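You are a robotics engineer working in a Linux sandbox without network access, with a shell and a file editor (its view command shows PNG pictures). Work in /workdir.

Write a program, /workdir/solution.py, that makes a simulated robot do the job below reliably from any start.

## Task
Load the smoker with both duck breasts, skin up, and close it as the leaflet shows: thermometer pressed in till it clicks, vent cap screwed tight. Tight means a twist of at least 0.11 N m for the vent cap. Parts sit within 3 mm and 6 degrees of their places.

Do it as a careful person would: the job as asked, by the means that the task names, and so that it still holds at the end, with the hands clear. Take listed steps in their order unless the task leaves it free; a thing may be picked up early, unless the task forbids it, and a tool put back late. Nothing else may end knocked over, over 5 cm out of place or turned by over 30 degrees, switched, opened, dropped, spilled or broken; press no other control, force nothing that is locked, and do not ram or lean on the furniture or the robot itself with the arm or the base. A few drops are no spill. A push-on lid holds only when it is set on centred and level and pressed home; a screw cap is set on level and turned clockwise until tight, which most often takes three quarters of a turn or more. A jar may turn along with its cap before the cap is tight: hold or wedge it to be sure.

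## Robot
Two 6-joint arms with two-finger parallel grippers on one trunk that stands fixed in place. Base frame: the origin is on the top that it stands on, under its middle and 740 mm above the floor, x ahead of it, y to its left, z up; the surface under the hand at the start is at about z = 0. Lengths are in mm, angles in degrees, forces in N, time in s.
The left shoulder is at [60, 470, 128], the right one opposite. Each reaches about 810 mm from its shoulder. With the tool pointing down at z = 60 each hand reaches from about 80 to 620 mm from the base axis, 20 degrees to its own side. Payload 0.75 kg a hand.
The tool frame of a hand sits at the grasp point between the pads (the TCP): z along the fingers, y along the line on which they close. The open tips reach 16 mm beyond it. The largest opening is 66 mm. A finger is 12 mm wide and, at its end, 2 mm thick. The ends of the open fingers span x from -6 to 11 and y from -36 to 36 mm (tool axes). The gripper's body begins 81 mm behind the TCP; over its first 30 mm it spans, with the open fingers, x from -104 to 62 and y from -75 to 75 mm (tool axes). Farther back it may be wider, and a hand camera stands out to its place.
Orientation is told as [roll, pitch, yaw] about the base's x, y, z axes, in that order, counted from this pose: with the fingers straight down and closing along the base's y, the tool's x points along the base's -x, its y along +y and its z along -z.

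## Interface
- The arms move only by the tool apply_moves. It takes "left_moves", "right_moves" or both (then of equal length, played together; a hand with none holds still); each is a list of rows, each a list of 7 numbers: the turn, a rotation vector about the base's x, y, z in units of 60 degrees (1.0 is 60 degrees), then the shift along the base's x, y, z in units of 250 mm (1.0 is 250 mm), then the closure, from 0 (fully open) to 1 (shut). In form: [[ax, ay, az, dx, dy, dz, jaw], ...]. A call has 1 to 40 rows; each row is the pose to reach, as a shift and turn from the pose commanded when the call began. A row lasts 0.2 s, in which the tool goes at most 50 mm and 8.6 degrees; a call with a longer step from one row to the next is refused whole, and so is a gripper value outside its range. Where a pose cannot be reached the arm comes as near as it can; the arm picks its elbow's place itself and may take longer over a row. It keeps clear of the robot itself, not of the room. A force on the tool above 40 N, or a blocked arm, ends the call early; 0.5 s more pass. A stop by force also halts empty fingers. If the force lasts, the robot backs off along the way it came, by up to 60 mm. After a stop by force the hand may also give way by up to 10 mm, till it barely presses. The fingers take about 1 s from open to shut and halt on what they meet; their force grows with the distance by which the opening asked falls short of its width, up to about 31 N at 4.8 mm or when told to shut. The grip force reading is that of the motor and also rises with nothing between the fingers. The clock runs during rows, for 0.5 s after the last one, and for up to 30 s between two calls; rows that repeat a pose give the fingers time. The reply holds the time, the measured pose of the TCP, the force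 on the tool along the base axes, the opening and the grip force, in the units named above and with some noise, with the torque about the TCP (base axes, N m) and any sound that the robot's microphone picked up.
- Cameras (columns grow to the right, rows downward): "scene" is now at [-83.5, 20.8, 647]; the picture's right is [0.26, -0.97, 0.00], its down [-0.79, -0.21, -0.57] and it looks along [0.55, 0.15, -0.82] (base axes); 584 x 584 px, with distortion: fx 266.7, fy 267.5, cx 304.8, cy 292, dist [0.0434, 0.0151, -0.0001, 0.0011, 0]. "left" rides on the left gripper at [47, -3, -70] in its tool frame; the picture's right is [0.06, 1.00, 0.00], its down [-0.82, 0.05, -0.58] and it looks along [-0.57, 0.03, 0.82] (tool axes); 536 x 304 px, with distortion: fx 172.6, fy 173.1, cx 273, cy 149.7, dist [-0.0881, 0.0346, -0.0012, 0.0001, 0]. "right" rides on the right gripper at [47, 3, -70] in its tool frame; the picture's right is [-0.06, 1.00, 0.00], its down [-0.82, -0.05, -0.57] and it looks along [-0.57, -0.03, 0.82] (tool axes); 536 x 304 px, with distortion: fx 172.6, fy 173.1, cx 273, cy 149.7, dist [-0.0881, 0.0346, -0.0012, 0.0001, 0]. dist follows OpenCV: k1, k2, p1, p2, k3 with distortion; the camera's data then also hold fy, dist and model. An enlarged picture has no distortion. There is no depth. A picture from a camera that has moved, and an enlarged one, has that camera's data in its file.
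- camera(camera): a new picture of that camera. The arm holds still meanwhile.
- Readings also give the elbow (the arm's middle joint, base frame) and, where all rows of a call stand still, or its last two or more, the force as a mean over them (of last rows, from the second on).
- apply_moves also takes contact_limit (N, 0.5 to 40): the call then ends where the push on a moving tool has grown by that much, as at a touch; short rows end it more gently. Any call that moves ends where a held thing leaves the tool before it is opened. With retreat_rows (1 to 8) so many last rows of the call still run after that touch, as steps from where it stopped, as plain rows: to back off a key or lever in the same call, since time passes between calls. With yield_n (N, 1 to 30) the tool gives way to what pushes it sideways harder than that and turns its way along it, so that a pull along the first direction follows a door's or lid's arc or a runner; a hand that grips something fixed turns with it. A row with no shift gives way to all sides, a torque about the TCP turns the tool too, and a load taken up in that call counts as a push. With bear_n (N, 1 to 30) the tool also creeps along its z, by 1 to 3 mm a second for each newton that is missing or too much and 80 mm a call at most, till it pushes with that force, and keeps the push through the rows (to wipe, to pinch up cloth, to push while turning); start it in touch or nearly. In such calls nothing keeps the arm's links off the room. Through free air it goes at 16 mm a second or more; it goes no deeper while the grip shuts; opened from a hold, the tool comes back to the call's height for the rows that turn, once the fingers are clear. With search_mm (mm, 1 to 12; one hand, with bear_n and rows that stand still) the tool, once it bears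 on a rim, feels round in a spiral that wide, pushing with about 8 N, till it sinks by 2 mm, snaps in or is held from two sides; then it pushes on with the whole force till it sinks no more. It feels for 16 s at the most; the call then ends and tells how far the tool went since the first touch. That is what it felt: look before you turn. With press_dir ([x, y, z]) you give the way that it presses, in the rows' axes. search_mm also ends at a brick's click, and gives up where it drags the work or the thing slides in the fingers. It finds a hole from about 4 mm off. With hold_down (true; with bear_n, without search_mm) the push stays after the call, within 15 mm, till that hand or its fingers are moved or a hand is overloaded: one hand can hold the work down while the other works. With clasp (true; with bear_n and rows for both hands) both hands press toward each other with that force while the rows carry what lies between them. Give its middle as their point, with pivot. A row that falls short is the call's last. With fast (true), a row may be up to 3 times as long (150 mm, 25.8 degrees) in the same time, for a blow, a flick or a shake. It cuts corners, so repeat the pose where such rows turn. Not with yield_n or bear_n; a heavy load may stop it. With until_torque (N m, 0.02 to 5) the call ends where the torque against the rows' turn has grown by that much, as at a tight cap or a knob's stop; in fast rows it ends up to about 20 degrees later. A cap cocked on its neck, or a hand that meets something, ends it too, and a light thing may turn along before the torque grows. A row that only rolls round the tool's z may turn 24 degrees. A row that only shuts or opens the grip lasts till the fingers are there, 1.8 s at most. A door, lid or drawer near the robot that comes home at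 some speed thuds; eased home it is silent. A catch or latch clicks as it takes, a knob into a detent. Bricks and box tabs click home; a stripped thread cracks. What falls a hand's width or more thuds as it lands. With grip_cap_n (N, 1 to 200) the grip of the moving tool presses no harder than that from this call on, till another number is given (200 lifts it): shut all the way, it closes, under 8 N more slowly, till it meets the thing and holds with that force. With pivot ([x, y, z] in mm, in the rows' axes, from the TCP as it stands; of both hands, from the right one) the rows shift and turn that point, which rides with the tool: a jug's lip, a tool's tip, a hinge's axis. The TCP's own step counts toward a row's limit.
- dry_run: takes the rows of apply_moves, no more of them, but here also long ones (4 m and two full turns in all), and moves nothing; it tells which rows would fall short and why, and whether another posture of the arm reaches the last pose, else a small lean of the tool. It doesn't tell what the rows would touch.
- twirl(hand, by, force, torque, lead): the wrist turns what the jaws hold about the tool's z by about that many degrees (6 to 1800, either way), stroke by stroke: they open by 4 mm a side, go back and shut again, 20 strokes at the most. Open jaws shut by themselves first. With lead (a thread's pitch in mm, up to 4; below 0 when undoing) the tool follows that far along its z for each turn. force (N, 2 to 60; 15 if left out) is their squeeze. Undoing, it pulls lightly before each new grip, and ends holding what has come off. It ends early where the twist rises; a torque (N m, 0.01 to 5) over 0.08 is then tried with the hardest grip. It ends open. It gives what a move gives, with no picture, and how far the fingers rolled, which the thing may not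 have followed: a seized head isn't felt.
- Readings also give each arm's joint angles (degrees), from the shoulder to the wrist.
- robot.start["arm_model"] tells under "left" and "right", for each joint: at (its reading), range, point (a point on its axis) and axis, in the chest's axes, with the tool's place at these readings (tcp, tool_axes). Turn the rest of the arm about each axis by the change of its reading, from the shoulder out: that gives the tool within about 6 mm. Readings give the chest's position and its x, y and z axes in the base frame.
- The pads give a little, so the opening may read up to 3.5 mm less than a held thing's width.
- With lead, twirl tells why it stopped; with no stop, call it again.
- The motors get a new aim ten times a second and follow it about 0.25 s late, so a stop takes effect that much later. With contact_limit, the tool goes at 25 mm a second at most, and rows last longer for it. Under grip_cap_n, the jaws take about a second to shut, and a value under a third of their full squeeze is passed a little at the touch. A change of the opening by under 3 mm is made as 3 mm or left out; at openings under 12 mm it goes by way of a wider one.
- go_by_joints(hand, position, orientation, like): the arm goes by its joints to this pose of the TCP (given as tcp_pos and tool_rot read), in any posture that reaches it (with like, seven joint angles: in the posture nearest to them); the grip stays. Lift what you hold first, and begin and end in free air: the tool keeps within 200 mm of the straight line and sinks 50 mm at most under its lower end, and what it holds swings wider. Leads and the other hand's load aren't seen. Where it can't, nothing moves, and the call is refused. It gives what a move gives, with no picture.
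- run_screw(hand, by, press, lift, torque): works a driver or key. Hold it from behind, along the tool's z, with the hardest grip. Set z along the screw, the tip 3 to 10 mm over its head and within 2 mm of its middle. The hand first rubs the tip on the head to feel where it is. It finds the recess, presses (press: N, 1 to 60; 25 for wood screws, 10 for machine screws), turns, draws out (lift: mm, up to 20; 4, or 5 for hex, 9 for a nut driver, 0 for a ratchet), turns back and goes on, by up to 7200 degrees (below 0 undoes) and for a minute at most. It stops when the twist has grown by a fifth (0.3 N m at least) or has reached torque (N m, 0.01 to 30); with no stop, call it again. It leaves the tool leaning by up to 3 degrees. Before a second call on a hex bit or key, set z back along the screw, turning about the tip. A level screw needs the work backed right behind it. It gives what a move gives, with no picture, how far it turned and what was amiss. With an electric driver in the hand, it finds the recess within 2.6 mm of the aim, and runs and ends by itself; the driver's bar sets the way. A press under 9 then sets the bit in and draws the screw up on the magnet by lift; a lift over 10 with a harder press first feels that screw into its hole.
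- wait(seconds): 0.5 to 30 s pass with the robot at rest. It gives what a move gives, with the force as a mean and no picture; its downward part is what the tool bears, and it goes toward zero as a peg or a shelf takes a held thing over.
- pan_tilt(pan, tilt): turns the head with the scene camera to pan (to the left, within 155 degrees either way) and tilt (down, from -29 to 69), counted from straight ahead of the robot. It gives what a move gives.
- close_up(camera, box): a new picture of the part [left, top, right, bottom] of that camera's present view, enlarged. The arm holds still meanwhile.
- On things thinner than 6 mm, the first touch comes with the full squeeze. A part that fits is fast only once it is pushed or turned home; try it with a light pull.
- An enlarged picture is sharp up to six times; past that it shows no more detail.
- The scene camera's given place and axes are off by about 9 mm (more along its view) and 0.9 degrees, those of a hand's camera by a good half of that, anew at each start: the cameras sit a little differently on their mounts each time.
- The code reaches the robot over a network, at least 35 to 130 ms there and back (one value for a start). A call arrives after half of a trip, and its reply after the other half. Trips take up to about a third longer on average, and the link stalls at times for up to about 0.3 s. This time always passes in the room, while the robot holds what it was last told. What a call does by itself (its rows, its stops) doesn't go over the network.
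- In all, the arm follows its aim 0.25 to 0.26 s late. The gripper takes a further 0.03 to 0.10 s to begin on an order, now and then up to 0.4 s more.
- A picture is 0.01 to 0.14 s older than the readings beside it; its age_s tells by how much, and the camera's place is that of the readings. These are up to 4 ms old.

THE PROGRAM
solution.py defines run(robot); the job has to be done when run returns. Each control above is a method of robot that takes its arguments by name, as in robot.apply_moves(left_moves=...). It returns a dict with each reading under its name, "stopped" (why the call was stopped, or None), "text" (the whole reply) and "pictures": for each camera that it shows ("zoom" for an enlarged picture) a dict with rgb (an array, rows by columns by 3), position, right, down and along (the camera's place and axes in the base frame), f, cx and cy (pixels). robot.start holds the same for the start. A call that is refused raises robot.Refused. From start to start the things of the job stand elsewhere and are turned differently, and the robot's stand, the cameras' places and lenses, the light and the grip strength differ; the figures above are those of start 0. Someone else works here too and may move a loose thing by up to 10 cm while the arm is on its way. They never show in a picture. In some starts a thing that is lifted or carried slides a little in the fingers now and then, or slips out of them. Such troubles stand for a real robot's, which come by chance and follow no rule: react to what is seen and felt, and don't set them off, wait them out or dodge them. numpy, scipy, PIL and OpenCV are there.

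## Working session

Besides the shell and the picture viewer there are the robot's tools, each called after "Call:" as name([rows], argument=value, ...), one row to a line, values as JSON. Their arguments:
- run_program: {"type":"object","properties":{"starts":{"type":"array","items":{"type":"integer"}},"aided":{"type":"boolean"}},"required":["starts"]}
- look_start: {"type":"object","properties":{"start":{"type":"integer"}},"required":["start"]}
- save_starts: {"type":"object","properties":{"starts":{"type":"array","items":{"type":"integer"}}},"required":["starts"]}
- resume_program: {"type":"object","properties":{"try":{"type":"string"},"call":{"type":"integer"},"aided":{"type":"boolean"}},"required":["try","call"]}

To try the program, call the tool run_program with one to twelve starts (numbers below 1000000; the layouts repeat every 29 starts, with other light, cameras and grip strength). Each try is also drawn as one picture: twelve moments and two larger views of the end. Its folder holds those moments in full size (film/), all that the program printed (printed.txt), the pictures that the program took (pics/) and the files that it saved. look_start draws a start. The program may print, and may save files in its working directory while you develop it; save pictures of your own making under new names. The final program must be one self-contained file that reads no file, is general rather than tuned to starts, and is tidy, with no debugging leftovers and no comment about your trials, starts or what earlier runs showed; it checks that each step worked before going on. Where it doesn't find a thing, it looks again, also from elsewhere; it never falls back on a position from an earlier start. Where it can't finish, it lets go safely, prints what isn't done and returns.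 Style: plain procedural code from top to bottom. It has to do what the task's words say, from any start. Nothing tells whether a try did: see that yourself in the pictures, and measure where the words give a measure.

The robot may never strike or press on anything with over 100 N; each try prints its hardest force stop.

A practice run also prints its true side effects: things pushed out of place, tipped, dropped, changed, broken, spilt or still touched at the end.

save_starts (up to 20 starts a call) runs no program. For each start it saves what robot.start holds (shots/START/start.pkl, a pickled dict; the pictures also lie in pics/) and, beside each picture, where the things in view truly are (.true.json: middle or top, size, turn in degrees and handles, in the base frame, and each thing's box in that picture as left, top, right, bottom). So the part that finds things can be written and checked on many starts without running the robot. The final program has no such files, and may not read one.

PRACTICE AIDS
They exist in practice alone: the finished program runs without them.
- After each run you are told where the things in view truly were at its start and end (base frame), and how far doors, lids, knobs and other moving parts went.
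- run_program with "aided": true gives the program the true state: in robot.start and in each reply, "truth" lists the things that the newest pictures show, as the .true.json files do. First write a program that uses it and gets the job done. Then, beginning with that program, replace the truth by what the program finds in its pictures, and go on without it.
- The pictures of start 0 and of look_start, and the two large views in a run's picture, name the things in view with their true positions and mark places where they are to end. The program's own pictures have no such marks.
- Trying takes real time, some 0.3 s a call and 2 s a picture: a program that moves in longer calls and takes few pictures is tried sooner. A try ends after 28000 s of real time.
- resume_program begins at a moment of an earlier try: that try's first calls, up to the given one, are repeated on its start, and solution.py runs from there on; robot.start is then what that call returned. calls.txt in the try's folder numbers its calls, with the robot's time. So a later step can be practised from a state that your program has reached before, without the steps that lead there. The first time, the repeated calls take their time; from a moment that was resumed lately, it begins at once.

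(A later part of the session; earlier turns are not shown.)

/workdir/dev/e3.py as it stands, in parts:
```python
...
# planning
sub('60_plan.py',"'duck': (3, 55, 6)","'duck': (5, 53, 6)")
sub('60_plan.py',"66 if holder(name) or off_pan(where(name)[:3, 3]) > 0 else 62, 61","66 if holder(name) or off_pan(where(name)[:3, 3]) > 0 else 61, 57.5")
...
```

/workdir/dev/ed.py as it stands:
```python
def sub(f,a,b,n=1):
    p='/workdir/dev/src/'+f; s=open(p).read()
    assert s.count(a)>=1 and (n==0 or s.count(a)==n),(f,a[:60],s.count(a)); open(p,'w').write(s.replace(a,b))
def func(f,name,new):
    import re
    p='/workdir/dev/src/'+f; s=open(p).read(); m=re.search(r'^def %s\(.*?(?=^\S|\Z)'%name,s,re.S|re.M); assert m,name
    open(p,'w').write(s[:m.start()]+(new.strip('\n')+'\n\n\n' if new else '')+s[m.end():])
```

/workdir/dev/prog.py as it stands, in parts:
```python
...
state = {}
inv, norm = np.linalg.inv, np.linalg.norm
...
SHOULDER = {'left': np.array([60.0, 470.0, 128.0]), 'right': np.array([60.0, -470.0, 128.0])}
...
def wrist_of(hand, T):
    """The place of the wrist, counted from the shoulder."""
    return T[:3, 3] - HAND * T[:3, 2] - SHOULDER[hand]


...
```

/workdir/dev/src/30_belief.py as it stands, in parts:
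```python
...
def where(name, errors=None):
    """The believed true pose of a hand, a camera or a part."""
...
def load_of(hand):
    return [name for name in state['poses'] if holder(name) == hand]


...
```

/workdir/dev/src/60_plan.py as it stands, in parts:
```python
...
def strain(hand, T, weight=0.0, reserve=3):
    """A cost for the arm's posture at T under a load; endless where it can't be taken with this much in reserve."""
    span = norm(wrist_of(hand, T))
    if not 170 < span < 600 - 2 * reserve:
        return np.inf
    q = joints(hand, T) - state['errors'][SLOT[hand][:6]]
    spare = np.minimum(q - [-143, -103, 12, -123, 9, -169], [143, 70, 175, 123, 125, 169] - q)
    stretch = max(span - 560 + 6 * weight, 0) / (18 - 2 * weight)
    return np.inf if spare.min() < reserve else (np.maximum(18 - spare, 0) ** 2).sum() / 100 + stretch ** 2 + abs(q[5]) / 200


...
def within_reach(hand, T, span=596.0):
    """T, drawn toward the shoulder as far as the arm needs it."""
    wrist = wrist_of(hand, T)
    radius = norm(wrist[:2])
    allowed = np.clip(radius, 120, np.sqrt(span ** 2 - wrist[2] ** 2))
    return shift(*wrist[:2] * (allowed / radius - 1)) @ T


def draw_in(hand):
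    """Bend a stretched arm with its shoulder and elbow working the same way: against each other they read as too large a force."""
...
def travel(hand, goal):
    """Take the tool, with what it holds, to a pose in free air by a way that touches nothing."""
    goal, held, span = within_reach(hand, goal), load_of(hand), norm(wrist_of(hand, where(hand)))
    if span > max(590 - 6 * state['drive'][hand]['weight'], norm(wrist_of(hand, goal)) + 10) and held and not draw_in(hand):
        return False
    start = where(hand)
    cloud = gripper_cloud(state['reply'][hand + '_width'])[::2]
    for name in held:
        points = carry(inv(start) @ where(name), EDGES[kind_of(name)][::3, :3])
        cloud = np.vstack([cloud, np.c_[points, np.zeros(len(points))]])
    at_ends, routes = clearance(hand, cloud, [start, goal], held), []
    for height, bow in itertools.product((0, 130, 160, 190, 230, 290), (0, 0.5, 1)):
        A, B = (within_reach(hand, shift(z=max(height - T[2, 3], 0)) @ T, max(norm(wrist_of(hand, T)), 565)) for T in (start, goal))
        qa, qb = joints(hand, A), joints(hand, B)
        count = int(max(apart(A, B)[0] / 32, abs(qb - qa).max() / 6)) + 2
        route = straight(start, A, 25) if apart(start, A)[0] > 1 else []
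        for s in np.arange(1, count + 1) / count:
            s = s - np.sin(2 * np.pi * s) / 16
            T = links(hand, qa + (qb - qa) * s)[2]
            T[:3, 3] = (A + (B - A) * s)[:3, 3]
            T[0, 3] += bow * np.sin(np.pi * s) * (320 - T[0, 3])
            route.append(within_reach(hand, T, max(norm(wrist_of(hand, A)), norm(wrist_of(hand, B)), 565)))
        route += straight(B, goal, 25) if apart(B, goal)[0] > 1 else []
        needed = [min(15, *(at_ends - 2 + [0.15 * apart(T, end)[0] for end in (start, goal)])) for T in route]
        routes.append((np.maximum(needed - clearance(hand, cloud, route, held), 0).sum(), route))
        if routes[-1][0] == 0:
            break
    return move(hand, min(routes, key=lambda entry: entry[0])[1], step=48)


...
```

```bash
cd /workdir/dev; cat src/80_close.py src/90_run.py; cat harness.py exp12.py exp13.py rs.py ed.py
```

```text
# ---------------------------------------------------------------- pressing and screwing

def press_thermometer():
    """Push the dial straight down with the shut fingertips till it clicks."""
    name, options = 'thermometer', []

    def pose(way, tip):
        return shift(*carry(where(name), np.array([0, 0, 49.7]))) @ way @ shift(*-tip)

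    for hand, azimuth, lean in itertools.product(HANDS, range(0, 360, 15), [*range(-46, -5, 4), *range(6, 47, 4)]):
        way = turn(z=azimuth) @ turn(y=lean) @ DOWN
        tip = min(FINGER[:2], key=lambda corner: carry(way, corner)[2])
        T = pose(way, tip)
        cost = max(strain(hand, shift(z=z) @ T) for z in (-15, 40)) + (lean / 12) ** 2 + (joints(hand, T)[3] / 8) ** 2
        options.append((cost, hand, way, tip))
    cost, hand, way, tip = min(options, key=lambda option: option[0])
    if cost == np.inf:
        return False
    make_room(hand)
    travel(hand, shift(z=40) @ pose(way, tip))
    set_jaw(hand, 66)
    if not look(hand, 'lid', name)[1]:
        return False
    set_jaw(hand, 0, grip_cap_n=200)
    align(hand, shift(z=5) @ pose(way, tip), 1.0, 2.0, tip)
    glide(hand, shift(z=-2) @ pose(way, tip), step=5, free=False)
    state['heard'].clear()
    touch = carry(where(hand), tip)
    outward = unit((touch - SHOULDER[hand]) * [1, 1, 0])
    for force, sway in itertools.product(range(9, 46, 3), (0, 0.12, -0.12)):
        q = state['q'][hand]
        pushed = send(hand, [q + lag(hand, q, np.zeros(6)) + give(hand, q, force * (sway * outward - [0, 0, 1]), tip)], step=8)
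        if not pushed or state['heard'] or norm((carry(where(hand), tip) - touch)[:2]) > 8:
            break
    if state['heard'] and pushed:
        q = state['q'][hand]
        send(hand, [q + lag(hand, q, np.zeros(6)) + give(hand, q, [0, 0, -force], tip)], step=8)
    sunk = touch[2] - carry(where(hand), tip)[2]
    rise(hand, 45)
    set_jaw(hand, 66)
    clicked = bool({'click', 'snap'} & set(state['heard']))
    set_part(name, where('lid') @ seats(name)[0] if clicked else where(name) @ shift(z=-sunk / 2), [1, 1, 4, 2, 2, 1], 'lid')
    seen = look(hand, 'lid', name)[1]
    return clicked and seen is not False and misfit(name)[1] < 4


def twist_felt(hand):
    return -np.array(state['reply'][hand + '_moment']) @ where(hand)[:3, 2]


def screw_stroke(hand):
    """Turn the held cap clockwise as far as the wrist goes. Tells whether it came tight; None if it went wrong."""
    drive, firm = state['drive'][hand], 0
    while state['q'][hand][5] < 148:
        turned = send(hand, [drive['command'] + [0, 0, 0, 0, 0, 3 if firm else 8]])
        if not turned or state['reply'][hand + '_width'] < GRIPS['cap'][1] - 5:
            return None
        firm = firm + 1 if twist_felt(hand) > 0.15 else 0
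        if firm >= 2 and twist_felt(hand) > 0.3 or firm >= 7:
            return True
    return False


def tighten_cap():
    """Turn the cap clockwise, stroke by stroke, till it is tight."""
    name = 'cap'
    set_part(name, shift(*where(name)[:3, 3]), [1, 1, 1, 0.5, 0.5, 0], 'lid')
    options = [(strain(hand, where(name) @ way, reserve=0) + abs(joints(hand, where(name) @ way)[5] + 145) / 10, hand, way)
               for hand in HANDS for way in (grasp_pose(name, azimuth, 0) for azimuth in range(0, 360, 5))]
    cost, hand, way = min(options, key=lambda option: option[0])
    if cost == np.inf:
        return False
    tight = False if close_in(name, hand, way) else None
    for _ in range(10):
        if tight is not False:
            break
        set_jaw(hand, 0, grip_cap_n=200)
        tight = screw_stroke(hand)
        set_jaw(hand, 50, grip_cap_n=200)
        if tight is False:
            send(hand, [state['drive'][hand]['command'] + [0, 0, 0, 0, 0, -145 - state['q'][hand][5]]])
            loosen(name, [0.5, 0.5, 1, 0.3, 0.3, 0])
            if not (look(hand, name)[0] and align(hand, where(name) @ way, 1.2, 2.0)):
                tight = None
    rise(hand, 45)
    set_jaw(hand, 66)
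    loosen(name, [1, 1, 1.5, 1, 1, 0])
    seen = look(hand, 'lid', name)[1]
    side, up, angle = misfit(name)
    return bool(tight) and seen is not False and side < 3 and up < 0 and angle < 5


# ---------------------------------------------------------------- the job

FINISH = {'thermometer': press_thermometer, 'cap': tighten_cap}
NEIGHBOURS = {'rack': ('tray',), 'duck1': ('rack',), 'duck2': ('rack', 'duck1')}
RESTING_ON = {'tray': ('rack',), 'rack': ('duck2', 'duck1')}


def advance(name, aside=False):
    """Bring a part one leg nearer to its seat, or lay it aside. Tells whether that went as planned."""
    carrier, _, z = SEATS[kind_of(name)]
    if not holder(name):
        leg = plan(name, aside) if locate(name) else None
        if not (leg and take(name, *leg[:2])):
            return False
    leg = plan(name, aside) or plan(name, True)
    if leg is None:
        return False
    hand, grasp, goal, T = leg
    if not {'seat': put, 'table': set_down, 'hand': hand_over}[goal](name, T):
        if holds(name):
            state['failures'].append((hand, (where(carrier) @ T if goal == 'seat' else T) @ grasp))
        return False
    if goal != 'seat':
        return True
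    let_go(name, carrier)
    T = inv(where(carrier)) @ where(name)
    loose = name == 'thermometer'
    set_part(name, where(carrier) @ shift(*T[:2, 3], z + 14 * loose) @ turn(z=yaw_of(T)), [2, 2, 2 + 2 * loose, 2, 2, 1.5], carrier)
    if seated(name, hand):
        state['fitted'].add(name)
    return name in state['fitted']


def recover(name):
    """After a leg that failed: get clear, and see where everything is now. Tells whether the pan was found."""
    hand = holder(name)
    state['setbacks'] += 1
    if holds(name):
        rise(hand, hover_height(name, where(name)))
    if holds(name) and travel(hand, shift(260, 0.88 * SHOULDER[hand][1], 200) @ shift(*-where(hand)[:3, 3]) @ where(hand)):
        anchor(hand, links(hand, state['q'][hand])[2])
        loosen(name, [3, 0.3, 3, 1, 6, 2])
        look(hand, name)
    if hand and not holds(name):
        let_go(name)
        state['fallen'].add(name)
        T = where(name)
        set_part(name, shift(*T[:2, 3], level_at(name, T[:3, 3])) @ turn(z=yaw_of(T)), FALLEN_SLACK)
    return take_stock(name) or take_stock(name)


def install(name):
    for hand in HANDS:
        park(hand)
    state.update(before=survey(), failures=[], setbacks=0)
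    for _ in range(14):
        if name not in state['fitted']:
            if advance(name):
                continue
        elif name not in FINISH or FINISH[name]():
            return True
        elif take_stock() and in_place(name, 2) is not False:
            continue
        state['fitted'].discard(name)
        if not recover(name):
            return False
        if name in state['poses'] and not holder(name) and misfit(name)[0] < 8 and in_place(name, min(0.2 * state['setbacks'] - 0.2, 0.6)):
            set_part(name, where(name), [1, 1, 1, 1, 1, 1], SEATS[kind_of(name)][0])
            state['fitted'].add(name)
    return False


def lay_aside(name):
    state['fitted'].discard(name)
    for _ in range(4):
        if advance(name, aside=True):
            return True
        recover(name)
    return False


def mend_contents(last):
    """If the last part shifted one next to it, take that one back, and take out what lies on it. Gives the parts to put in again."""
    for name in NEIGHBOURS.get(last, ()):
        loosen(name, [1.5, 1.5, 0, 0, 0, 1])
        if name in state['fitted'] and in_place(name, 0.8) is False:
            removed = [other for other in RESTING_ON.get(name, ()) if other in state['fitted'] and lay_aside(other)]
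            state['fitted'].discard(name)
            return [name, *reversed(removed)]
    return []


def prepare():
    """Get to know the cameras, the arms and the table."""
    for hand in HANDS:
        anchor(hand, WAITING[hand])
    if not (all(calibrate_fingers(hand) or calibrate_fingers(hand) for hand in HANDS) and (take_stock() or take_stock())):
        return False
    for hand in HANDS:
        make_room(hand)
        if not (calibrate_arm(hand) or take_stock() and calibrate_arm(hand)):
            return False
    return True


def clear_hands():
    """Lay down whatever is still held, and take both hands away."""
    for hand in HANDS:
        for name in load_of(hand):
            if not lay_aside(name) and holder(name):
                let_go(name)
        park(hand)


def run(robot):
    begin(robot)
    todo = list(PARTS[1:])
    try:
        for _ in range(20 if prepare() else 0):
            if not (todo and install(todo[0])):
                break
            todo = mend_contents(todo[0]) + todo[1:]
    except robot.Refused as refusal:
        print('A call was refused:', refusal)
    clear_hands()
    print('Not done: ' + ', '.join(todo) if todo else 'The smoker is loaded and closed.')
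from off import *
LOG=open('log.txt','w'); N=[0]; VIEWS=[]
os.makedirs('ov',exist_ok=True)
def pr(*a): print(f"[{state['reply'].get('t',0):.0f}]",*a,file=LOG,flush=True)
def f1(v): return ' '.join(f'{x:.1f}' for x in np.ravel(v))
def wrap(name,after):
    g=getattr(P,name)
    def w(*a,**k):
        r=g(*a,**k); after(r,*a,**k); return r
    setattr(P,name,w); globals()[name]=w
_fit=P.fit; LAST={}
def fitw(views,T,root,*a,**k):
    r=_fit(views,T,root,*a,**k); LAST.update(T0=T,T=T@twist(root@r[0]),sup=r[2],m=norm(r[0]),d=root@r[0]); return r
P.fit=fitw
_snap=P.snap
def snapw(cam,box=None):
    p=_snap(cam,box); N[0]+=1; p['no']=N[0]; return p
P.snap=snapw
def m_after(r,p,cam,name,*a,**k):
    q=LAST['sup'].mean() if len(LAST['sup']) else 0; sc=screens_for(name,cam+' camera')
    if 'no' not in p: return
    pr(f"  see#{p['no']} {cam[0]} {name} {'ok' if r else 'FAIL' if r is False else 'none'} q{q:.2f} n{len(LAST['sup'])} m{LAST['m']:.1f} d {f1(LAST['d'])}")
    p['ov']=overlay(p,kind_of(name),LAST['T'],sc,im=p.get('ov'),col=(0,0,255) if 'ov' not in p else (0,255,0))
    im=p['ov'].copy(); cv2.putText(im,f"#{p['no']} {name} {q:.2f} t{state['reply'].get('t',0):.0f}",(4,16),0,.5,(0,255,255),1); cv2.imwrite(f"ov/{p['no']:03d}.jpg",im)
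    VIEWS.append(dict(no=p['no'],name=name,cam=cam,T=LAST['T'],T0=LAST['T0'],q=q,ok=bool(r),sc=sc,f=p['f'],cx=p['cx'],cy=p['cy'],mask=np.packbits(p['mask']<1e4),held=holder(name),W=where(name)))
wrap('measure',m_after)
DRV=[]
def r_after(r,reply):
    if 'drive' in state: DRV.append({h:(state['drive'][h].get('command',state['q'][h]).copy(),state['q'][h].copy(),reply[h+'_wrist_force'],reply[h+'_moment'],reply['t']) for h in HANDS})
    if reply.get('stopped'): pr('  STOP',reply['stopped'])
    t=reply.get('text','')
    for l in t.split('\n'):
        if any(w in l.lower() for w in('heard','short','felt')): pr('  TEXT',l[:200])
wrap('note_reply',r_after)
_sj=P.set_jaw
def set_jaw(h,w,**k):
    T=where(h); r=_sj(h,w,**k); pr(f"  jaw {h[0]} {w:.0f} -> {r} F{state['reply'][h+'_gripper_force']} moved {f1((where(h)-T)[:3,3])}"); return r
P.set_jaw=set_jaw
wrap('offset',lambda r,n,T: pr('  off',n,f1(r),'xy',f1((inv(where('pan'))@where(n))[:2,3]),'F',(state['reply'][holder(n)+'_wrist_force'][2],round(state['errors'][SLOT[holder(n)][16]],2)) if holder(n) else ''))
for n in('take','put','calibrate_fingers','calibrate_arm','close_in','set_down','hand_over','seated','inspect','locate','take_stock','locate_pan','press_thermometer','tighten_cap','screw_stroke','recover','install','in_place','lay_aside'):
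    wrap(n,lambda r,*a,n=n,**k: pr(n.upper(),*[x for x in a if isinstance(x,str)],r,f'cpu {time.process_time():.0f}'))
P.FINISH.update(thermometer=P.press_thermometer,cap=P.tighten_cap)
wrap('travel',lambda r,h,T: r or pr('TRAVEL',h,False))
wrap('plan',lambda r,n,*a,**k: pr('PLAN',n,*((r[0],r[2],f'lean {tilt_of(r[1]@DOWN):.0f}',f1(r[3][:3,3]),f'{yaw_of(r[3]):.0f}','span %.0f'%norm(wrist_of(r[0],where(n)@r[1]))) if r else ['none'])))
def d_after(r,n,pics,cam,*a):
    pr('  detect',n,cam,f"#{pics[0].get('no')} {r[0]:.2f}",*([f1(r[1][:3,3]),f'yaw {yaw_of(r[1]):.0f} tilt {tilt_of(r[1]):.0f}'] if r[1] is not None else []))
wrap('detect',d_after)
TRACE=[0]
def s_after(r,h,*a,**k):
    if TRACE[0]:
        R=state['reply']; pr('    R',f1(where(h)[:3,3]),'F',R[h+'_wrist_force'],'Mz %.3f'%P.twist_felt(h),'q5 %.0f'%state['q'][h][5],'w',R[h+'_width'],R[h+'_gripper_force'])
wrap('send',s_after)
def traced(n):
    g=getattr(P,n)
    def w(*a):
        TRACE[0]=1; r=g(*a); TRACE[0]=0; return r
    setattr(P,n,w); return w
traced('screw_stroke'); P.FINISH['thermometer']=traced('press_thermometer')
def dump(): pickle.dump(VIEWS,open('views.pkl','wb')); pickle.dump(DRV,open('drv.pkl','wb'))
def report(robot,only=None,far=125):
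    r=robot.close_up(camera='scene',box=[0,0,584,584]); N[0]+=1
    if not r.get('truth'): return
    tr=truths(r['truth']); json.dump(r['truth'],open(f'truth_{N[0]}.json','w'))
    if 'pan' not in tr: return
    pan=truepose(tr['pan'])
    for n,t in tr.items():
        d=inv(pan)@truepose(t); d=d if abs(yaw_of(inv(pan)@where('pan')))<90 else turn(z=180)@d
        if n!='pan' and norm(d[:2,3])<far and (only is None or kind_of(only)==kind_of(n)): pr('TRUE',n,f1(d[:3,3]),f"yaw {yaw_of(d):.0f} tilt {t['tilt']}",*(['centre',f1(t['centre'])] if far>200 else []),'| believed',*([f1((inv(where('pan'))@where(only or n))[:3,3]),f'tilt {tilt_of(where(only or n)):.0f}'] if (only or n) in state['poses'] else []))
wrap('hunt',lambda r,n,pics,cam,*a: pr('  hunt',n,cam,f"#{pics[0].get('no')} {r[0]:.2f}",*([f1(r[1][:3,3]),f'yaw {yaw_of(r[1]):.0f} tilt {tilt_of(r[1]):.0f}'] if r[1] is not None else [])))
wrap('mend_contents',lambda r,*a: r and pr('MEND',r,False))

def keep_state(tag,**more): pickle.dump(more|{k:v for k,v in state.items() if k not in('robot','lens','before','reply')}|{'reply':{k:v for k,v in state['reply'].items() if k!='pictures'}},open(f"state_{tag}.pkl",'wb'))
wrap('plan',lambda r,n,*a,**k: r or keep_state(f"{n}_{state['reply'].get('t',0):.0f}"))

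_hunt=P.hunt
def huntw(n,pics,cam,point,radius,former=None):
    keep_state(f"hunt_{n}_{cam}_{pics[0].get('no')}",args=(n,[p.get('no') for p in pics],cam,point,radius,former and [p.get('no') for p in former]))
    return _hunt(n,pics,cam,point,radius,former)
P.hunt=huntw
wrap('draw_in',lambda r,h: pr('DRAW_IN',h,r,state['reply'][h+'_wrist_force'],f1(state['q'][h])))
from harness import *
import harness,traceback
def run(robot):
    if type(robot).__name__!='Mock':
        wrap('seated',lambda r,*a: report(robot,a[0])); wrap('recover',lambda r,*a: report(robot,a[0],1e4))
    try: P.run(robot); report(robot)
    except Exception: pr(traceback.format_exc())
    pr('END',sorted(state['fitted']),f'cpu {time.process_time():.0f}'); dump()
# dev only: opens the jaws on purpose in mid carry to practise the recovery
from harness import *
import harness,traceback
START=int(os.getcwd().split('start')[-1]); rng=np.random.default_rng(START)
SETS=[dict(cup=2,puck=2,tray=1),dict(tray=0,rack=1,duck1=2,duck2=2),dict(lid=1,thermometer=2,cap=2)]
DROPS=dict(SETS[START%3]); ARM=[None]
if os.path.exists('/workdir/dev/sets.json'): DROPS=json.load(open('/workdir/dev/sets.json')).get(str(START),DROPS)
_travel,_send=P.travel,P.send
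def travel(h,T):
    L=load_of(h); ARM[0]=L[0] if L and DROPS.get(L[0],0)>0 and apart(where(h),T)[0]>60 else None
    r=_travel(h,T); ARM[0]=None; return r
def send(h,aims,step=40.0,**k):
    n=ARM[0]
    if not n or len(aims)<4: return _send(h,aims,step,**k)
    ARM[0]=None; DROPS[n]-=1; d=state['drive'][h]
    near=[i for i,q in enumerate(aims) if off_pan(links(h,q)[2][:3,3])<25]
    i=int(rng.choice(near[:4])) if near and rng.random()<.5 else int(rng.integers(len(aims))); i=min(i,len(aims)-1)
    R=state['robot']; real=R.apply_moves
    class Prox:
        def __getattr__(s,a): return getattr(R,a)
        def apply_moves(s,**kw):
            rows=kw[h+'_moves']
            for r in rows[-2:]: r[6]=0.0
            rows.append(list(rows[-1])); return real(**kw)
    if i>3 and not _send(h,aims[:i-3],step): return False
    state['robot']=Prox(); _send(h,aims[max(i-3,0):i+1],step); state['robot']=R
    pr('  STOP FORCED left the tool',n,f1(where(h)[:3,3]))
    _send(h,[d['command']]*2); d['emptied']=True
    return False
P.travel,P.send=travel,send
_install,_recover=P.install,P.recover
def install(n):
    if n not in DROPS: return True
    if not _install(n): P.clear_hands()
    return True
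def recover(n):
    r=_recover(n); report(state['robot'],n,1e4); return r and state['setbacks']<7
P.install,P.recover=install,recover
def run(robot):
    if type(robot).__name__!='Mock': wrap('seated',lambda r,*a: report(robot,a[0]))
    try: P.run(robot); report(robot)
    except Exception: pr(traceback.format_exc())
    pr('END',sorted(state['fitted']),f'cpu {time.process_time():.0f}'); dump()
# restore a pickled state of a run
from off import *
def restore(run,tag):
    f=sorted(glob.glob(f'/workdir/runs/{run}/state_{tag}*.pkl'))[0]; S=pickle.load(open(f,'rb')); fake(run); args=S.pop('args',None); state.update(S); return args
def picture(run,no,F={}):
    if run not in F: F[run]=sorted(glob.glob(f'/workdir/runs/{run}/pics/*_zoom.png'),key=lambda f:int(f.split('/')[-1].split('_')[0]))
    f=F[run][no-1]; p=json.load(open(f[:-3]+'json')); p['rgb']=cv2.imread(f)[:,:,::-1].copy(); p['no']=no; return p
def why(name,inverted=False,top=12):
    src=where(name); wide,narrow=(gripper_cloud(w) for w in grip_of(name,np.eye(4)@DOWN)[2:]); out=[]
    for h in HANDS:
        for g,e in grasps(kind_of(name),inverted):
            T=src@g; s=max(strain(h,p) for p in (T,shift(z=hover_height(name,src))@T,T@shift(z=-45)))
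            if s==np.inf or tilt_of(T@DOWN)>75: continue
            c=clearance(h,wide,[T@shift(z=-z) for z in (0,20,45)]+[shift(z=30)@T],[name],[(BULK[kind_of(name)],src)])
            out.append((c.min(),h,tilt_of(T@DOWN),tilt_of(g@DOWN),s,c,T[:3,3]))
    for o in sorted(out,key=lambda o:-o[0])[:top]: print(o[1],'tool tilt %.0f lean %.0f strain %.1f'%o[2:5],o[5],o[6])
def sub(f,a,b,n=1):
    p='/workdir/dev/src/'+f; s=open(p).read()
    assert s.count(a)>=1 and (n==0 or s.count(a)==n),(f,a[:60],s.count(a)); open(p,'w').write(s.replace(a,b))
def func(f,name,new):
    import re
    p='/workdir/dev/src/'+f; s=open(p).read(); m=re.search(r'^def %s\(.*?(?=^\S|\Z)'%name,s,re.S|re.M); assert m,name
    open(p,'w').write(s[:m.start()]+(new.strip('\n')+'\n\n\n' if new else '')+s[m.end():])
```

```bash
cd /workdir/dev; cp -r src src_v4; cat > e4.py <<'EOF'
from ed import *
func('60_plan.py','draw_in','')
sub('60_plan.py',"""    goal, held, span = within_reach(hand, goal), load_of(hand), norm(wrist_of(hand, where(hand)))
    if span > max(590 - 6 * state['drive'][hand]['weight'], norm(wrist_of(hand, goal)) + 10) and held and not draw_in(hand):
        return False
    start = where(hand)
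""","""    start, goal, held = where(hand), within_reach(hand, goal), load_of(hand)
""")
sub('60_plan.py',"np.sqrt(span ** 2 - wrist[2] ** 2))","np.sqrt(max(span ** 2 - wrist[2] ** 2, 120 ** 2)))")
sub('60_plan.py',"""    stretch = max(span - 560 + 6 * weight, 0) / (18 - 2 * weight)
    return np.inf if spare.min() < reserve else (np.maximum(18 - spare, 0) ** 2).sum() / 100 + stretch ** 2 + abs(q[5]) / 200
""","""    stretch = max(span - 560, 0) / 18
    overload = max(norm((T[:3, 3] - SHOULDER[hand])[:2]) - 740 + 42 * weight, 0) / 8 if weight > 1 else 0
    return np.inf if spare.min() < reserve else (np.maximum(18 - spare, 0) ** 2).sum() / 100 + stretch ** 2 + overload ** 2 + abs(q[5]) / 200
""")
EOF
python e4.py; sed -i '/draw_in/d' harness.py; ./build.sh; cat mock.py | head -80; cat lg.py lg2.py
```

```text
# kinematic stand-in for the robot: catches exceptions and planning failures. python mock.py MODULE layout...
import sys,os,importlib
os.makedirs('/tmp/mock_start99',exist_ok=True); os.chdir('/tmp/mock_start99'); sys.path.insert(0,'/workdir/dev')
from off import *
from scipy.spatial.transform import Rotation as Ro
class Mock:
    class Refused(Exception): pass
    def __init__(s,k):
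        s.start=pickle.load(open(f'/workdir/shots/{k}/start.pkl','rb')); s.truth=json.load(open(f'/workdir/shots/{k}/pics/000_scene.true.json'))['things']
        s.T={h:read_pose(s.start,h) for h in HANDS}; s.jaw={h:0 for h in HANDS}; s.t=0; s.n=0
    def reply(s):
        r=dict(t=s.t,stopped=None,text='heard: click',truth=s.truth); s.n+=1
        for h in HANDS:
            q=joints(h,s.T[h]); d=state['drive'][h]
            T=links(h,q-lag(h,q,d['sense']))[2] if 'sense' in d else s.T[h]
            w=66*(1-s.jaw[h]); tip=carry(where(h),np.array([2,0,12.]))
            for n in state['poses']:
                k=kind_of(n)
                if k in GRIPS and (holder(n)==h or distance(SOLIDS[k],carry(inv(where(n)),tip[None]))[0]<(22 if k=='cup' else 10 if k=='rack' else 2)): w=max(w,grip_of(n,inv(where(n))@where(h))[0]-1)
            if s.jaw[h]==1 and 'thermometer' in state['fitted'] and 'cap' not in state['poses'].keys()&state['fitted'] and not load_of(h) and w<50: w=w
            r.update({h+'_joint angles':[0]*7,h+'_tcp_pos':T[:3,3].tolist(),h+'_tool_rot':Ro.from_matrix((T@DOWN)[:3,:3]).as_euler('xyz',degrees=True).tolist(),h+'_width':w,h+'_gripper_force':0,h+'_wrist_force':[0,0,0],h+'_moment':[0,0,.35*(q[5]>60)]})
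        return r
    def apply_moves(s,**k):
        for h in HANDS:
            rows=k.get(h+'_moves')
            if not rows: continue
            assert len(rows)<=40; T0=s.T[h]
            for r in rows:
                T=turn(*np.array(r[:3])*60)@shift(*-T0[:3,3])@T0; T[:3,3]=T0[:3,3]+np.array(r[3:6])*250
                d,a=apart(T,s.T[h]); assert d<50.01 and a<8.61,(d,a); assert 0<=r[6]<=1
                q=joints(h,T)
                if apart(links(h,q)[2],T)[0]>1 or abs(q[5])>179 or q[4]>129 or q[1]>73: print('  OUT OF REACH',h,q,T[:3,3])
                s.T[h]=T; s.jaw[h]=r[6]; s.t+=.2
        s.t+=.6; return s.reply()
    def go_by_joints(s,hand,position,orientation,like): s.T[hand]=read_pose({'h_tcp_pos':position,'h_tool_rot':orientation},'h'); return s.reply()
    def wait(s,seconds): s.t+=seconds; return s.reply()
    def close_up(s,camera,box):
        r=s.reply(); p=dict(s.start['pictures'][camera])
        if camera!='scene':
            C=read_pose(r,camera)@state['mount'][camera]; p.update(position=C[:3,3],right=C[:3,0],down=C[:3,1],along=C[:3,2])
        r['pictures']={'zoom':p}; return r
P.measure=lambda *a,**k: True
P.measure_fingers=lambda *a,**k: True
POSE={}
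def det(n,pics,cam,covered,level=4.5,middle=(0,0),radius=2000):
    if n in state['poses']: return .7,where(n)
    return (.7,POSE[n]) if n in POSE else (0,None)
P.detect=det
_sp=P.set_part
def sp(n,T,*a): POSE[n]=T; _sp(n,T,*a)
P.set_part=sp
M=importlib.import_module(sys.argv[1])
import harness
_ss=P.screw_stroke
def ss(h):
    r=_ss(h)
    if r: state['poses']['cap']=state['poses']['cap']@shift(z=-3.5)
    return r
P.screw_stroke=ss
P.measure=lambda *a,**k: True
for k in sys.argv[2:]:
    R=Mock(int(k)); t=time.time(); harness.LOG.seek(0); harness.LOG.truncate(); POSE.clear()
    for n,x in truths(R.truth).items():
        POSE[n]=truepose(x) if not 30<x['tilt']<170 else shift(*x['centre'])@turn(z=x['yaw'])@turn(x=x['tilt'])@shift(z=-25)
    POSE.setdefault('cup',shift(470,380,9)); POSE.setdefault('puck',shift(381,404,9))
    M.run(R); L=open('log.txt').read(); P_=[l.split('] ')[1].split() for l in L.split('\n') if '] ' in l]
    out=[]
    for w in P_:
        if w and w[0]=='PLAN': last=w
        if w and w[0]=='TAKE': out.append(f"{w[1][:3]}:{last[2][0]}{last[5] if len(last)>5 else ''}")
        if w and w[0] in('SET_DOWN','HAND_OVER'): out.append('>'+','.join(x[:-2] for x in last[6:8]))
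        if w and ('False' in w or 'None' in w or 'none' in w) and w[0] not in('SCREW_STROKE',) and not w[0].startswith('see'): out.append('['+' '.join(w[:3])+']')
    print('==',k,f'{R.t:.0f}s {R.n}c cpu {time.time()-t:.0f}',' '.join(out)[:420],flush=True)
    if 'Traceback' in L: print(L[L.index('Traceback'):][-900:])
# python lg.py RUN [START]: short log
import sys,glob,re
for d in sorted(glob.glob(f'/workdir/runs/{sys.argv[1]}_start{sys.argv[2] if len(sys.argv)>2 else "*"}')):
    s=int(d.split('start')[1]); L=open(d+'/log.txt').read(); out=[]; TR={}; last=None
    for l in L.split('\n'):
        m=re.match(r'\[(\d+)\] +(.*)',l)
        if not m: continue
        t,w=m.group(1),m.group(2).split()
        if not w: continue
        if w[0]=='PLAN': last=w
        if w[0]=='TAKE' and 'True' in w: out.append(f"{w[1][:2]}{w[1][-1] if 'duck' in w[1] else ''}:{w[2][0]}{last[5] if len(last)>5 else ''}")
        if w[0] in('SET_DOWN','HAND_OVER') and 'True' in w: out.append('>')
        if w[0]=='STOP': out.append(f"[{t} {'SLIP' if 'left the' in l else 'STOP '+l.split('): ')[-1][:44]}]")
        if w[0]=='TEXT' and 'snap' not in l: out.append(f"[{t} {l.split('TEXT')[1][-60:].strip() if 'reach' in l else w[-1]}]")
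        if w[0].isupper() and ('False' in w or 'None' in w or 'none' in w) and w[0] not in('RECOVER',) and not(w[0]=='SCREW_STROKE' and 'False' in w): out.append(f"[{t} {' '.join(w[:w.index('cpu')-1] if 'cpu' in w else w).lower()}]")
        if w[0]=='TRUE': TR[w[1]]=w[2:]
        if w[0]=='END': out.append(f'END t{t} cpu{w[-1]}')
    print(f'== {s} L{s%29}',' '.join(out)[:900])
    print('     ',' | '.join(f"{n[:3]} {float(v[0]):.0f},{float(v[1]):.0f},{float(v[2]):.0f}"+(f" y{(int(v[4])+90)%180-90}" if n[:3] in('tra','rac','duc','lid') else '')+(f" t{v[6]}" if v[6]!='0' else '') for n,v in TR.items()))
    if 'Traceback' in L: print(L[L.index('Traceback'):][-700:])
# python lg2.py RUN START [t0 t1]: medium log of recoveries
import sys,re
t0,t1=(float(x) for x in (sys.argv[3:5] or (0,1e9)))
for l in open(f'/workdir/runs/{sys.argv[1]}_start{sys.argv[2]}/log.txt'):
    m=re.match(r'\[(\d+)\] +(.*)',l)
    if not m or not t0<=int(m.group(1))<=t1: continue
    w=m.group(2); k=w.split()[0] if w else ''
    if k in('off','jaw','R','LOCATE_PAN','TAKE_STOCK','RECOVER','TRAVEL','INSPECT') or k.startswith('see#'): continue
    if k in('CLOSE_IN','LOCATE','IN_PLACE','CALIBRATE_ARM','CALIBRATE_FINGERS') and 'True' in w or k=='detect' and int(m.group(1))<45: continue
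    w=re.sub(r' cpu \d+','',w); w=re.sub(r'(\d)\.\d\b',r'\1',w) if k not in('detect','hunt') else re.sub(r'(\d)\.\d(?= )',r'\1',w)
    w=w.replace('stopped in row','').replace('the commanded pose is now the measured one','').replace('thermometer','th').replace(' believed',' bel').replace('tilt ','t').replace('yaw ','y').replace('centre','c')
    print(m.group(1),w[:105])
```

```bash
cd /workdir/dev; python lg.py 027 294 | cut -c1-170 | head -70
```

```text
== 294 L4 cu:l0 [86 SLIP] [89 travel left false] [89 put cup] cu:l0 [126 thud] [126 SLIP] [128 travel left false] [128 put cup] cu:l8 pu:l0 [212 thud] [212 SLIP] [215 tra
      cup 1,1,4 | puc 1,-0,10 | tra 0,-2,30 y0
```

```bash
cd /workdir/dev; python lg2.py 027 294 210 420 | head -70
```

```text
212 TEXT heard: thud
212 STOP FORCED left the tool puck 361 124 161
215 PUT puck False
223 detect puck scene #126 0.54 385 213 3 y0 t1
223 hunt puck scene #126 0.57 391 216 -3 y3 t1
223 detect puck scene #126 0.50 381 211 7 y0 t2
223 TRUE puck 114 114 0 y-136 t0 c 388 217 10 | bel 118 113 -6 t1
233 detect puck left #144 0.56 388 213 -0 y-0 t1
233 hunt puck left #144 0.62 389 211 -2 y-1 t2
233 detect puck left #145 0.51 388 213 -0 y0 t0
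233 hunt puck left #145 0.53 388 212 -1 y0 t2
233 PLAN puck left seat lean 0 0 0 9 -15 span 428
247 TAKE puck left True
247 PLAN puck left seat lean 1 0 0 9 -15 span 435
250 STOP FORCED left the tool puck 388 213 162
253 PUT puck False
260 detect puck scene #151 0.55 369 210 3 y0 t1
260 hunt puck scene #151 0.60 375 213 -3 y0 t0
260 detect puck scene #151 0.51 366 209 7 y0 t2
260 TRUE puck 98 118 0 y-132 t0 c 372 214 10 | bel 105 117 -9 t1
272 detect puck left #169 0.60 372 210 -0 y-0 t1
272 hunt puck left #169 0.62 373 208 -2 y-1 t2
272 detect puck left #170 0.54 371 210 -0 y0 t1
272 hunt puck left #170 0.55 372 210 -1 y0 t1
272 PLAN puck left seat lean 0 0 0 9 -15 span 417
289 STOP  4 (left hand): the held thing left the tool; 
289 TAKE puck left False
297 detect puck scene #175 0.56 371 210 3 y0 t1
297 hunt puck scene #175 0.60 376 213 -3 y0 t0
297 detect puck scene #175 0.52 367 209 7 y0 t2
297 TRUE puck 100 117 0 y-134 t0 c 374 214 10 | bel 106 117 -8 t1
309 detect puck left #193 0.59 374 209 -0 y-0 t1
309 hunt puck left #193 0.63 375 207 -3 y-1 t3
309 detect puck left #194 0.51 373 210 -0 y0 t0
309 hunt puck left #194 0.55 374 209 -1 y0 t1
309 PLAN puck left seat lean 0 0 0 9 -60 span 420
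317 STOP  5 (left hand): the force on the tool passed its limit at 57 N (the readings are from after the stop
332 CLOSE_IN puck left False
336 TAKE puck left False
340 detect puck scene #200 0.55 371 210 2 y0 t1
340 hunt puck scene #200 0.59 376 212 -3 y0 t0
340 detect puck scene #200 0.51 367 209 7 y0 t2
340 TRUE puck 92 133 0 y-131 t0 c 374 214 10 | bel 99 132 -8 t1
350 detect puck left #218 0.56 374 210 -0 y-0 t1
350 hunt puck left #218 0.61 375 207 -3 y-1 t2
350 detect puck left #219 0.50 373 210 -0 y0 t1
350 hunt puck left #219 0.51 374 209 -2 y0 t1
350 PLAN puck left seat lean 0 0 0 9 -15 span 421
364 TAKE puck left True
364 PLAN puck left seat lean 1 0 0 9 -15 span 429
389 PUT puck True
401 SEATED puck left True
401 TRUE puck 0 -0 9 y-129 t0 | bel -1 -0 10 t1
401 INSTALL puck True
401 PLAN tray left seat lean 0 0 0 30 0 span 260
417 TAKE tray left True
417 PLAN tray left seat lean 0 0 0 30 0 span 271
419 STOP FORCED left the tool tray 297 472 138
```

```bash
cd /workdir/dev; python lg.py 027 | cut -c1-700; python mock.py exp12 0 3 6 9 15 5 2>&1 | cut -c1-260
```

```text
== 290 L0 li:l48 [82 STOP the arm was blocked; the commanded pose is n] [82 travel left false] [82 put lid] [86 STOP the arm was blocked; the commanded pose is n] [86 travel left false] [95 STOP the arm was blocked; the commanded pose is n] [95 draw_in left false [2.9, -3.5, 0.4] -50.8 46.1 50.0 -20.4 54.1 28.2] [95 travel left false] [95 put lid] [98 STOP the arm was blocked; the commanded pose is n] [98 draw_in left false [4.8, -5.4, 0.9] -50.9 45.9 42.8 -18.8 63.7 24.0] [98 travel left false] [108 STOP the arm was blocked; the commanded pose is n] [108 draw_in left false [-6.1, 8.3, -4.8] -50.8 45.9 40.4 -18.4 69.6 22.0] [108 travel left false] [108 put lid] [112 STOP the force on the too
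      lid 126,-30,420 y-2 t17
eight(name, where(name)))
    ~~~~^^^^^^^^^^^^^^^^^^^^^^^^^^^^^^^^^^^^^^^
  File "/workdir/dev/prog.py", line 1515, in rise
    glide(hand, within_reach(hand, shift(z=height) @ where(hand)), step=14)
    ~~~~~^^^^^^^^^^^^^^^^^^^^^^^^^^^^^^^^^^^^^^^^^^^^^^^^^^^^^^^^^^^^^^^^^^
  File "/workdir/dev/prog.py", line 967, in glide
    return move(hand, straight(where(hand), T), **options)
                      ~~~~~~~~^^^^^^^^^^^^^^^^
  File "/workdir/dev/prog.py", line 962, in straight
    count = int(max(norm(change[:3]) / spacing, norm(change[3:]) / 6)) + 1
            ~~~^^^^^^^^^^^^^^^^^^^^^^^^^^^^^^^^^^^^^^^^^^^^^^^^^^^^^^^
ValueError: cannot convert float NaN to integer

[146] END [] cpu 43

== 291 L1 cu:l8 [73 thud] [73 SLIP] [76 travel left false] [76 put cup] cu:l8 [114 thud] [114 SLIP] [117 travel left false] [117 put cup] cu:l8 pu:l0 [207 thud] [207 SLIP] [210 travel left false] [210 put puck] [228 plan puck none] [255 plan puck none] [283 plan puck none] [309 plan puck none] [335 plan puck none] [360 plan puck none] [378 install puck] tr:l8 [405 SLIP] [407 travel left false] [407 put tray] tr:l8 [490 in_place tray] [490 seated tray left] [490 in_place tray] tr:l8 END t541 cpu200
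      cup -1,-0,4 | puc -1,108,14 t90 | tra -0,-2,30 y0
== 292 L2 tr:l8 [102 in_place tray] [102 seated tray left] [102 in_place tray] tr:l8 ra:l8 [177 SLIP] [179 travel left false] [179 put rack] ra:l8 du1:r32 [281 SLIP] [286 travel right false] [286 put duck1] [322 plan duck1 none] [370 plan duck1 none] [431 plan duck1 none] [488 plan duck1 none] [540 plan duck1 none] [591 plan duck1 none] [618 install duck1] du2:l16 [663 SLIP] [668 travel left false] [668 put duck2] du2:l16 [723 SLIP] [728 travel left false] [728 put duck2] du2:l16 END t814 cpu371
      tra 0,1,30 y1 | rac 0,0,34 y1 | duc -50,-1,62 y-1 | duc 166,-16,6 y-20 t12
== 293 L3 li:r32 [80 SLIP] [81 travel right false] [81 set_down lid] li:r32 > li:l0 [255 put lid] th:r8 [319 SLIP] [321 travel right false] [321 set_down thermometer] th:l16 [394 SLIP] [396 travel left false] [396 put thermometer] [446 close_in thermometer left] [449 take thermometer left] [498 close_in thermometer left] [501 take thermometer left] [528 inspect thermometer] [570 close_in thermometer left] [573 take thermometer left] [598 inspect thermometer] [640 close_in thermometer left] [643 take thermometer left] [666 plan thermometer none] [707 install thermometer] ca:l0 [751 thud] [751 SLIP] [754 travel left false] [754 put cap] [783 close_in cap left] [786 take cap left] [809 close_in
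      lid -0,-1,88 y0 | the -82,-361,-3 t62 | cap -134,-48,8 t90
== 294 L4 cu:l0 [86 SLIP] [89 travel left false] [89 put cup] cu:l0 [126 thud] [126 SLIP] [128 travel left false] [128 put cup] cu:l8 pu:l0 [212 thud] [212 SLIP] [215 travel left false] [215 put puck] pu:l0 [250 SLIP] [253 travel left false] [253 put puck] [289 SLIP] [289 take puck left] [317 STOP the force on the tool passed its limit at 57] [332 close_in puck left] [336 take puck left] pu:l0 tr:l0 [419 SLIP] [421 travel left false] [421 put tray] tr:l0 [508 in_place tray] [508 seated tray left] END t508 cpu113
      cup 1,1,4 | puc 1,-0,10 | tra 0,-2,30 y0
== 295 L5 tr:l32 ra:l33 [148 SLIP] [150 travel left false] [150 put rack] ra:l33 du1:r0 [274 SLIP] [279 travel right false] [279 put duck1] du1:r0 [325 SLIP] [330 travel right false] [330 put duck1] du1:r0 du2:r0 [416 thud] [416 SLIP] [421 travel right false] [421 put duck2] du2:r8 [474 thud] [474 SLIP] [479 travel right false] [479 put duck2] du2:r16 END t560 cpu138
      tra 2,1,30 y0 | rac -1,1,34 y0 | duc 49,1,62 y-1 | duc -51,-1,62 y-2
== 296 L6 li:l40 [75 STOP the force on the tool passed its limit at 40] [75 travel left false] [75 put lid] [78 STOP the arm was blocked; the commanded pose is n] [78 travel left false] [85 STOP the arm was blocked; the commanded pose is n] [85 travel left false] [85 put lid] [89 STOP the arm was blocked; the commanded pose is n] [89 draw_in left false [4.0, -5.6, 0.6] -54.2 46.6 44.2 -5.1 65.5 5.3] [89 travel left false] [96 STOP the arm was blocked; the commanded pose is n] [96 draw_in left false [5.6, -7.3, 0.4] -54.2 46.5 42.0 -4.7 71.4 4.6] [96 travel left false] [96 put lid] [102 STOP the force on the tool passed its limit at 40] [102 draw_in left false [-12.9, 18.2, -11.6] -54.3 46.8 
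      lid -93,178,488 y55 t7
eight(name, where(name)))
    ~~~~^^^^^^^^^^^^^^^^^^^^^^^^^^^^^^^^^^^^^^^
  File "/workdir/dev/prog.py", line 1515, in rise
    glide(hand, within_reach(hand, shift(z=height) @ where(hand)), step=14)
    ~~~~~^^^^^^^^^^^^^^^^^^^^^^^^^^^^^^^^^^^^^^^^^^^^^^^^^^^^^^^^^^^^^^^^^^
  File "/workdir/dev/prog.py", line 967, in glide
    return move(hand, straight(where(hand), T), **options)
                      ~~~~~~~~^^^^^^^^^^^^^^^^
  File "/workdir/dev/prog.py", line 962, in straight
    count = int(max(norm(change[:3]) / spacing, norm(change[3:]) / 6)) + 1
            ~~~^^^^^^^^^^^^^^^^^^^^^^^^^^^^^^^^^^^^^^^^^^^^^^^^^^^^^^^
ValueError: cannot convert float NaN to integer

[144] END [] cpu 45

== 297 L7 cu:l0 [82 thud] [82 SLIP] [85 travel left false] [85 put cup] cu:l0 [117 SLIP] [117 travel left false] [117 put cup] cu:l0 pu:l0 [189 SLIP] [189 travel left false] [189 put puck] pu:l0 [222 thud] [222 SLIP] [225 travel left false] [225 put puck] pu:l0 tr:l0 [296 SLIP] [298 travel left false] [298 put tray] tr:l0 END t366 cpu87
      cup 0,-1,4 | puc -1,-2,10 | tra 1,-0,30 y1
== 298 L8 tr:l0 ra:l0 [120 SLIP] [122 travel left false] [122 put rack] ra:l8 du1:r8 [217 SLIP] [222 travel right false] [222 put duck1] du1:r8 [276 SLIP] [281 travel right false] [281 put duck1] du1:l0 [350 in_place duck1] [350 seated duck1 left] [350 in_place duck1] [360 inspect duck1] [365 inspect duck1] [373 inspect duck1] du1:l0 [418 in_place duck1] [418 seated duck1 left] [418 in_place duck1] [428 inspect duck1] [432 inspect duck1] [441 inspect duck1] du1:l0 [487 in_place duck1] [487 seated duck1 left] [487 in_place duck1] [507 close_in duck1 right] [511 take duck1 right] [516 in_place duck1] [541 close_in duck1 right] [544 take duck1 right] [554 install duck1] du2:r32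 [576 thud] [576 
      tra 1,1,30 y0 | rac 1,2,35 y0 t1 | duc -238,-414,190 y-76 t20 | duc -33,-47,60 y0 t179
== 299 L9 li:l40 [80 SLIP] [82 travel left false] [82 put lid] li:l40 [144 STOP the arm was blocked; the commanded pose is n] [144 travel left false] [144 put lid] [148 STOP the force on the tool passed its limit at 40] [148 travel left false] [155 STOP the force on the tool passed its limit at 40] [155 travel left false] [155 put lid] [159 STOP the force on the tool passed its limit at 40] [159 draw_in left false [3.3, -5.6, 1.1] -54.7 41.5 38.0 -4.2 68.8 2.4] [159 travel left false] [166 STOP the force on the tool passed its limit at 40] [166 draw_in left false [-2.3, 2.3, -3.1] -54.6 41.1 35.7 -4.3 74.7 2.1] [166 travel left false] [166 put lid] [178 ow 1: the arm is stretched; short by 5
      lid -92,-114,510 y4 t12
eight(name, where(name)))
    ~~~~^^^^^^^^^^^^^^^^^^^^^^^^^^^^^^^^^^^^^^^
  File "/workdir/dev/prog.py", line 1515, in rise
    glide(hand, within_reach(hand, shift(z=height) @ where(hand)), step=14)
    ~~~~~^^^^^^^^^^^^^^^^^^^^^^^^^^^^^^^^^^^^^^^^^^^^^^^^^^^^^^^^^^^^^^^^^^
  File "/workdir/dev/prog.py", line 967, in glide
    return move(hand, straight(where(hand), T), **options)
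                      ~~~~~~~~^^^^^^^^^^^^^^^^
  File "/workdir/dev/prog.py", line 962, in straight
    count = int(max(norm(change[:3]) / spacing, norm(change[3:]) / 6)) + 1
            ~~~^^^^^^^^^^^^^^^^^^^^^^^^^^^^^^^^^^^^^^^^^^^^^^^^^^^^^^^
ValueError: cannot convert float NaN to integer

[201] END [] cpu 61

== 300 L10 cu:l8 [76 SLIP] [80 travel left false] [80 put cup] cu:r164 [125 thud] [125 SLIP] [128 travel right false] [128 hand_over cup] cu:r164 [201 take cup left] [201 hand_over cup] cu:l24 > pu:l8 [290 thud] [290 SLIP] [294 travel left false] [294 put puck] pu:l8 [328 thud] [328 SLIP] [331 travel left false] [331 put puck] [382 take puck right] [428 take puck right] [471 take puck right] [507 take puck left] [555 take puck right] [562 install puck] tr:l16 [588 SLIP] [590 travel left false] [590 put tray] tr:l16 [679 put tray] > tr:l16 [801 put tray] [813 plan tray none] > tr:l16 [915 put tray] > tr:l16 [996 put tray] > tr:l16 [1099 put tray] > tr:l24 [1188 put tray] [1198 install tray] >
      cup -1,-1,4 | puc -65,46,18 t90 | tra -63,415,176 y0 t6
== 301 L11 tr:l8 [131 in_place tray] [131 seated tray left] [131 in_place tray] tr:l8 ra:l10 [198 SLIP] [200 travel left false] [200 put rack] ra:l13 du1:r8 [316 SLIP] [321 travel right false] [321 put duck1] du1:r8 [368 SLIP] [372 travel right false] [372 put duck1] [403 plan duck1 none] du1:r8 [519 in_place duck1] [519 seated duck1 right] [519 in_place duck1] [527 inspect duck1] [536 inspect duck1] [547 inspect duck1] [554 inspect duck1] [565 inspect duck1] [575 inspect duck1] [584 inspect duck1] [591 inspect duck1] [591 locate duck1] [601 inspect duck1] [612 inspect duck1] [632 close_in duck1 left] [635 take duck1 left] [641 in_place duck1] [650 inspect duck1] [659 inspect duck1] [670 ins
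      tra 1,-1,30 y0 | rac -0,-0,34 y0 | duc -50,-2,62 y-2 | duc 51,-10,87 y-90 t173
Traceback (most recent call last):
  File "/workdir/dev/exp13.py", line 41, in run
    try: P.run(robot); report(robot)
         ~~~~~^^^^^^^
  File "/workdir/dev/prog.py", line 1839, in run
    todo = mend_contents(todo[0]) + todo[1:]
           ~~~~~~~~~~~~~^^^^^^^^^
  File "/workdir/dev/harness.py", line 9, in w
    r=g(*a,**k); after(r,*a,**k); return r
  File "/workdir/dev/prog.py", line 1802, in mend_contents
    loosen(name, [1.5, 1.5, 0, 0, 0, 1])
    ~~~~~~^^^^^^^^^^^^^^^^^^^^^^^^^^^^^^
  File "/workdir/dev/prog.py", line 353, in loosen
    own = state['poses'][name]
          ~~~~~~~~~~~~~~^^^^^^
KeyError: 'duck1'

[908] END ['duck2', 'rack', 'tray'] cpu 232

The smoker is loaded and closed.
== 0 393s 549c cpu 15 cup:l0 puc:l0 tra:l0 rac:l0 duc:l8 duc:r0 >140,0 duc:l0 lid:r0 >230,-30 lid:l0 the:l48 cap:l0
The smoker is loaded and closed.
== 3 437s 576c cpu 25 cup:l0 puc:l0 tra:l0 rac:l0 duc:l8 duc:r16 >110,0 duc:l16 lid:r0 >260,0 lid:l0 the:r8 >76,49 the:l16 cap:l0
The smoker is loaded and closed.
== 6 422s 524c cpu 13 cup:l0 puc:l0 tra:l0 rac:l0 duc:l16 duc:r0 >140,0 duc:l0 lid:r0 >140,-90 lid:l8 the:r164 the:l24 >98,0 cap:l16
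The smoker is loaded and closed.
== 9 411s 572c cpu 16 cup:l0 puc:l0 tra:l0 rac:l0 duc:l8 duc:r16 >110,0 duc:l16 lid:r0 >170,-60 lid:l0 the:r16 >101,0 the:l16 cap:l0
The smoker is loaded and closed.
== 15 429s 577c cpu 23 cup:l0 puc:l0 tra:l0 rac:l0 duc:l8 duc:r16 >110,0 duc:l16 lid:r0 >170,-60 lid:l0 the:r0 >101,0 the:l16 cap:l0
The smoker is loaded and closed.
== 5 399s 510c cpu 11 cup:l0 >140,60 cup:r0 puc:l24 tra:l0 >110,120 tra:r16 rac:l26 duc:r0 duc:r0 lid:r0 the:r24 cap:r0
```

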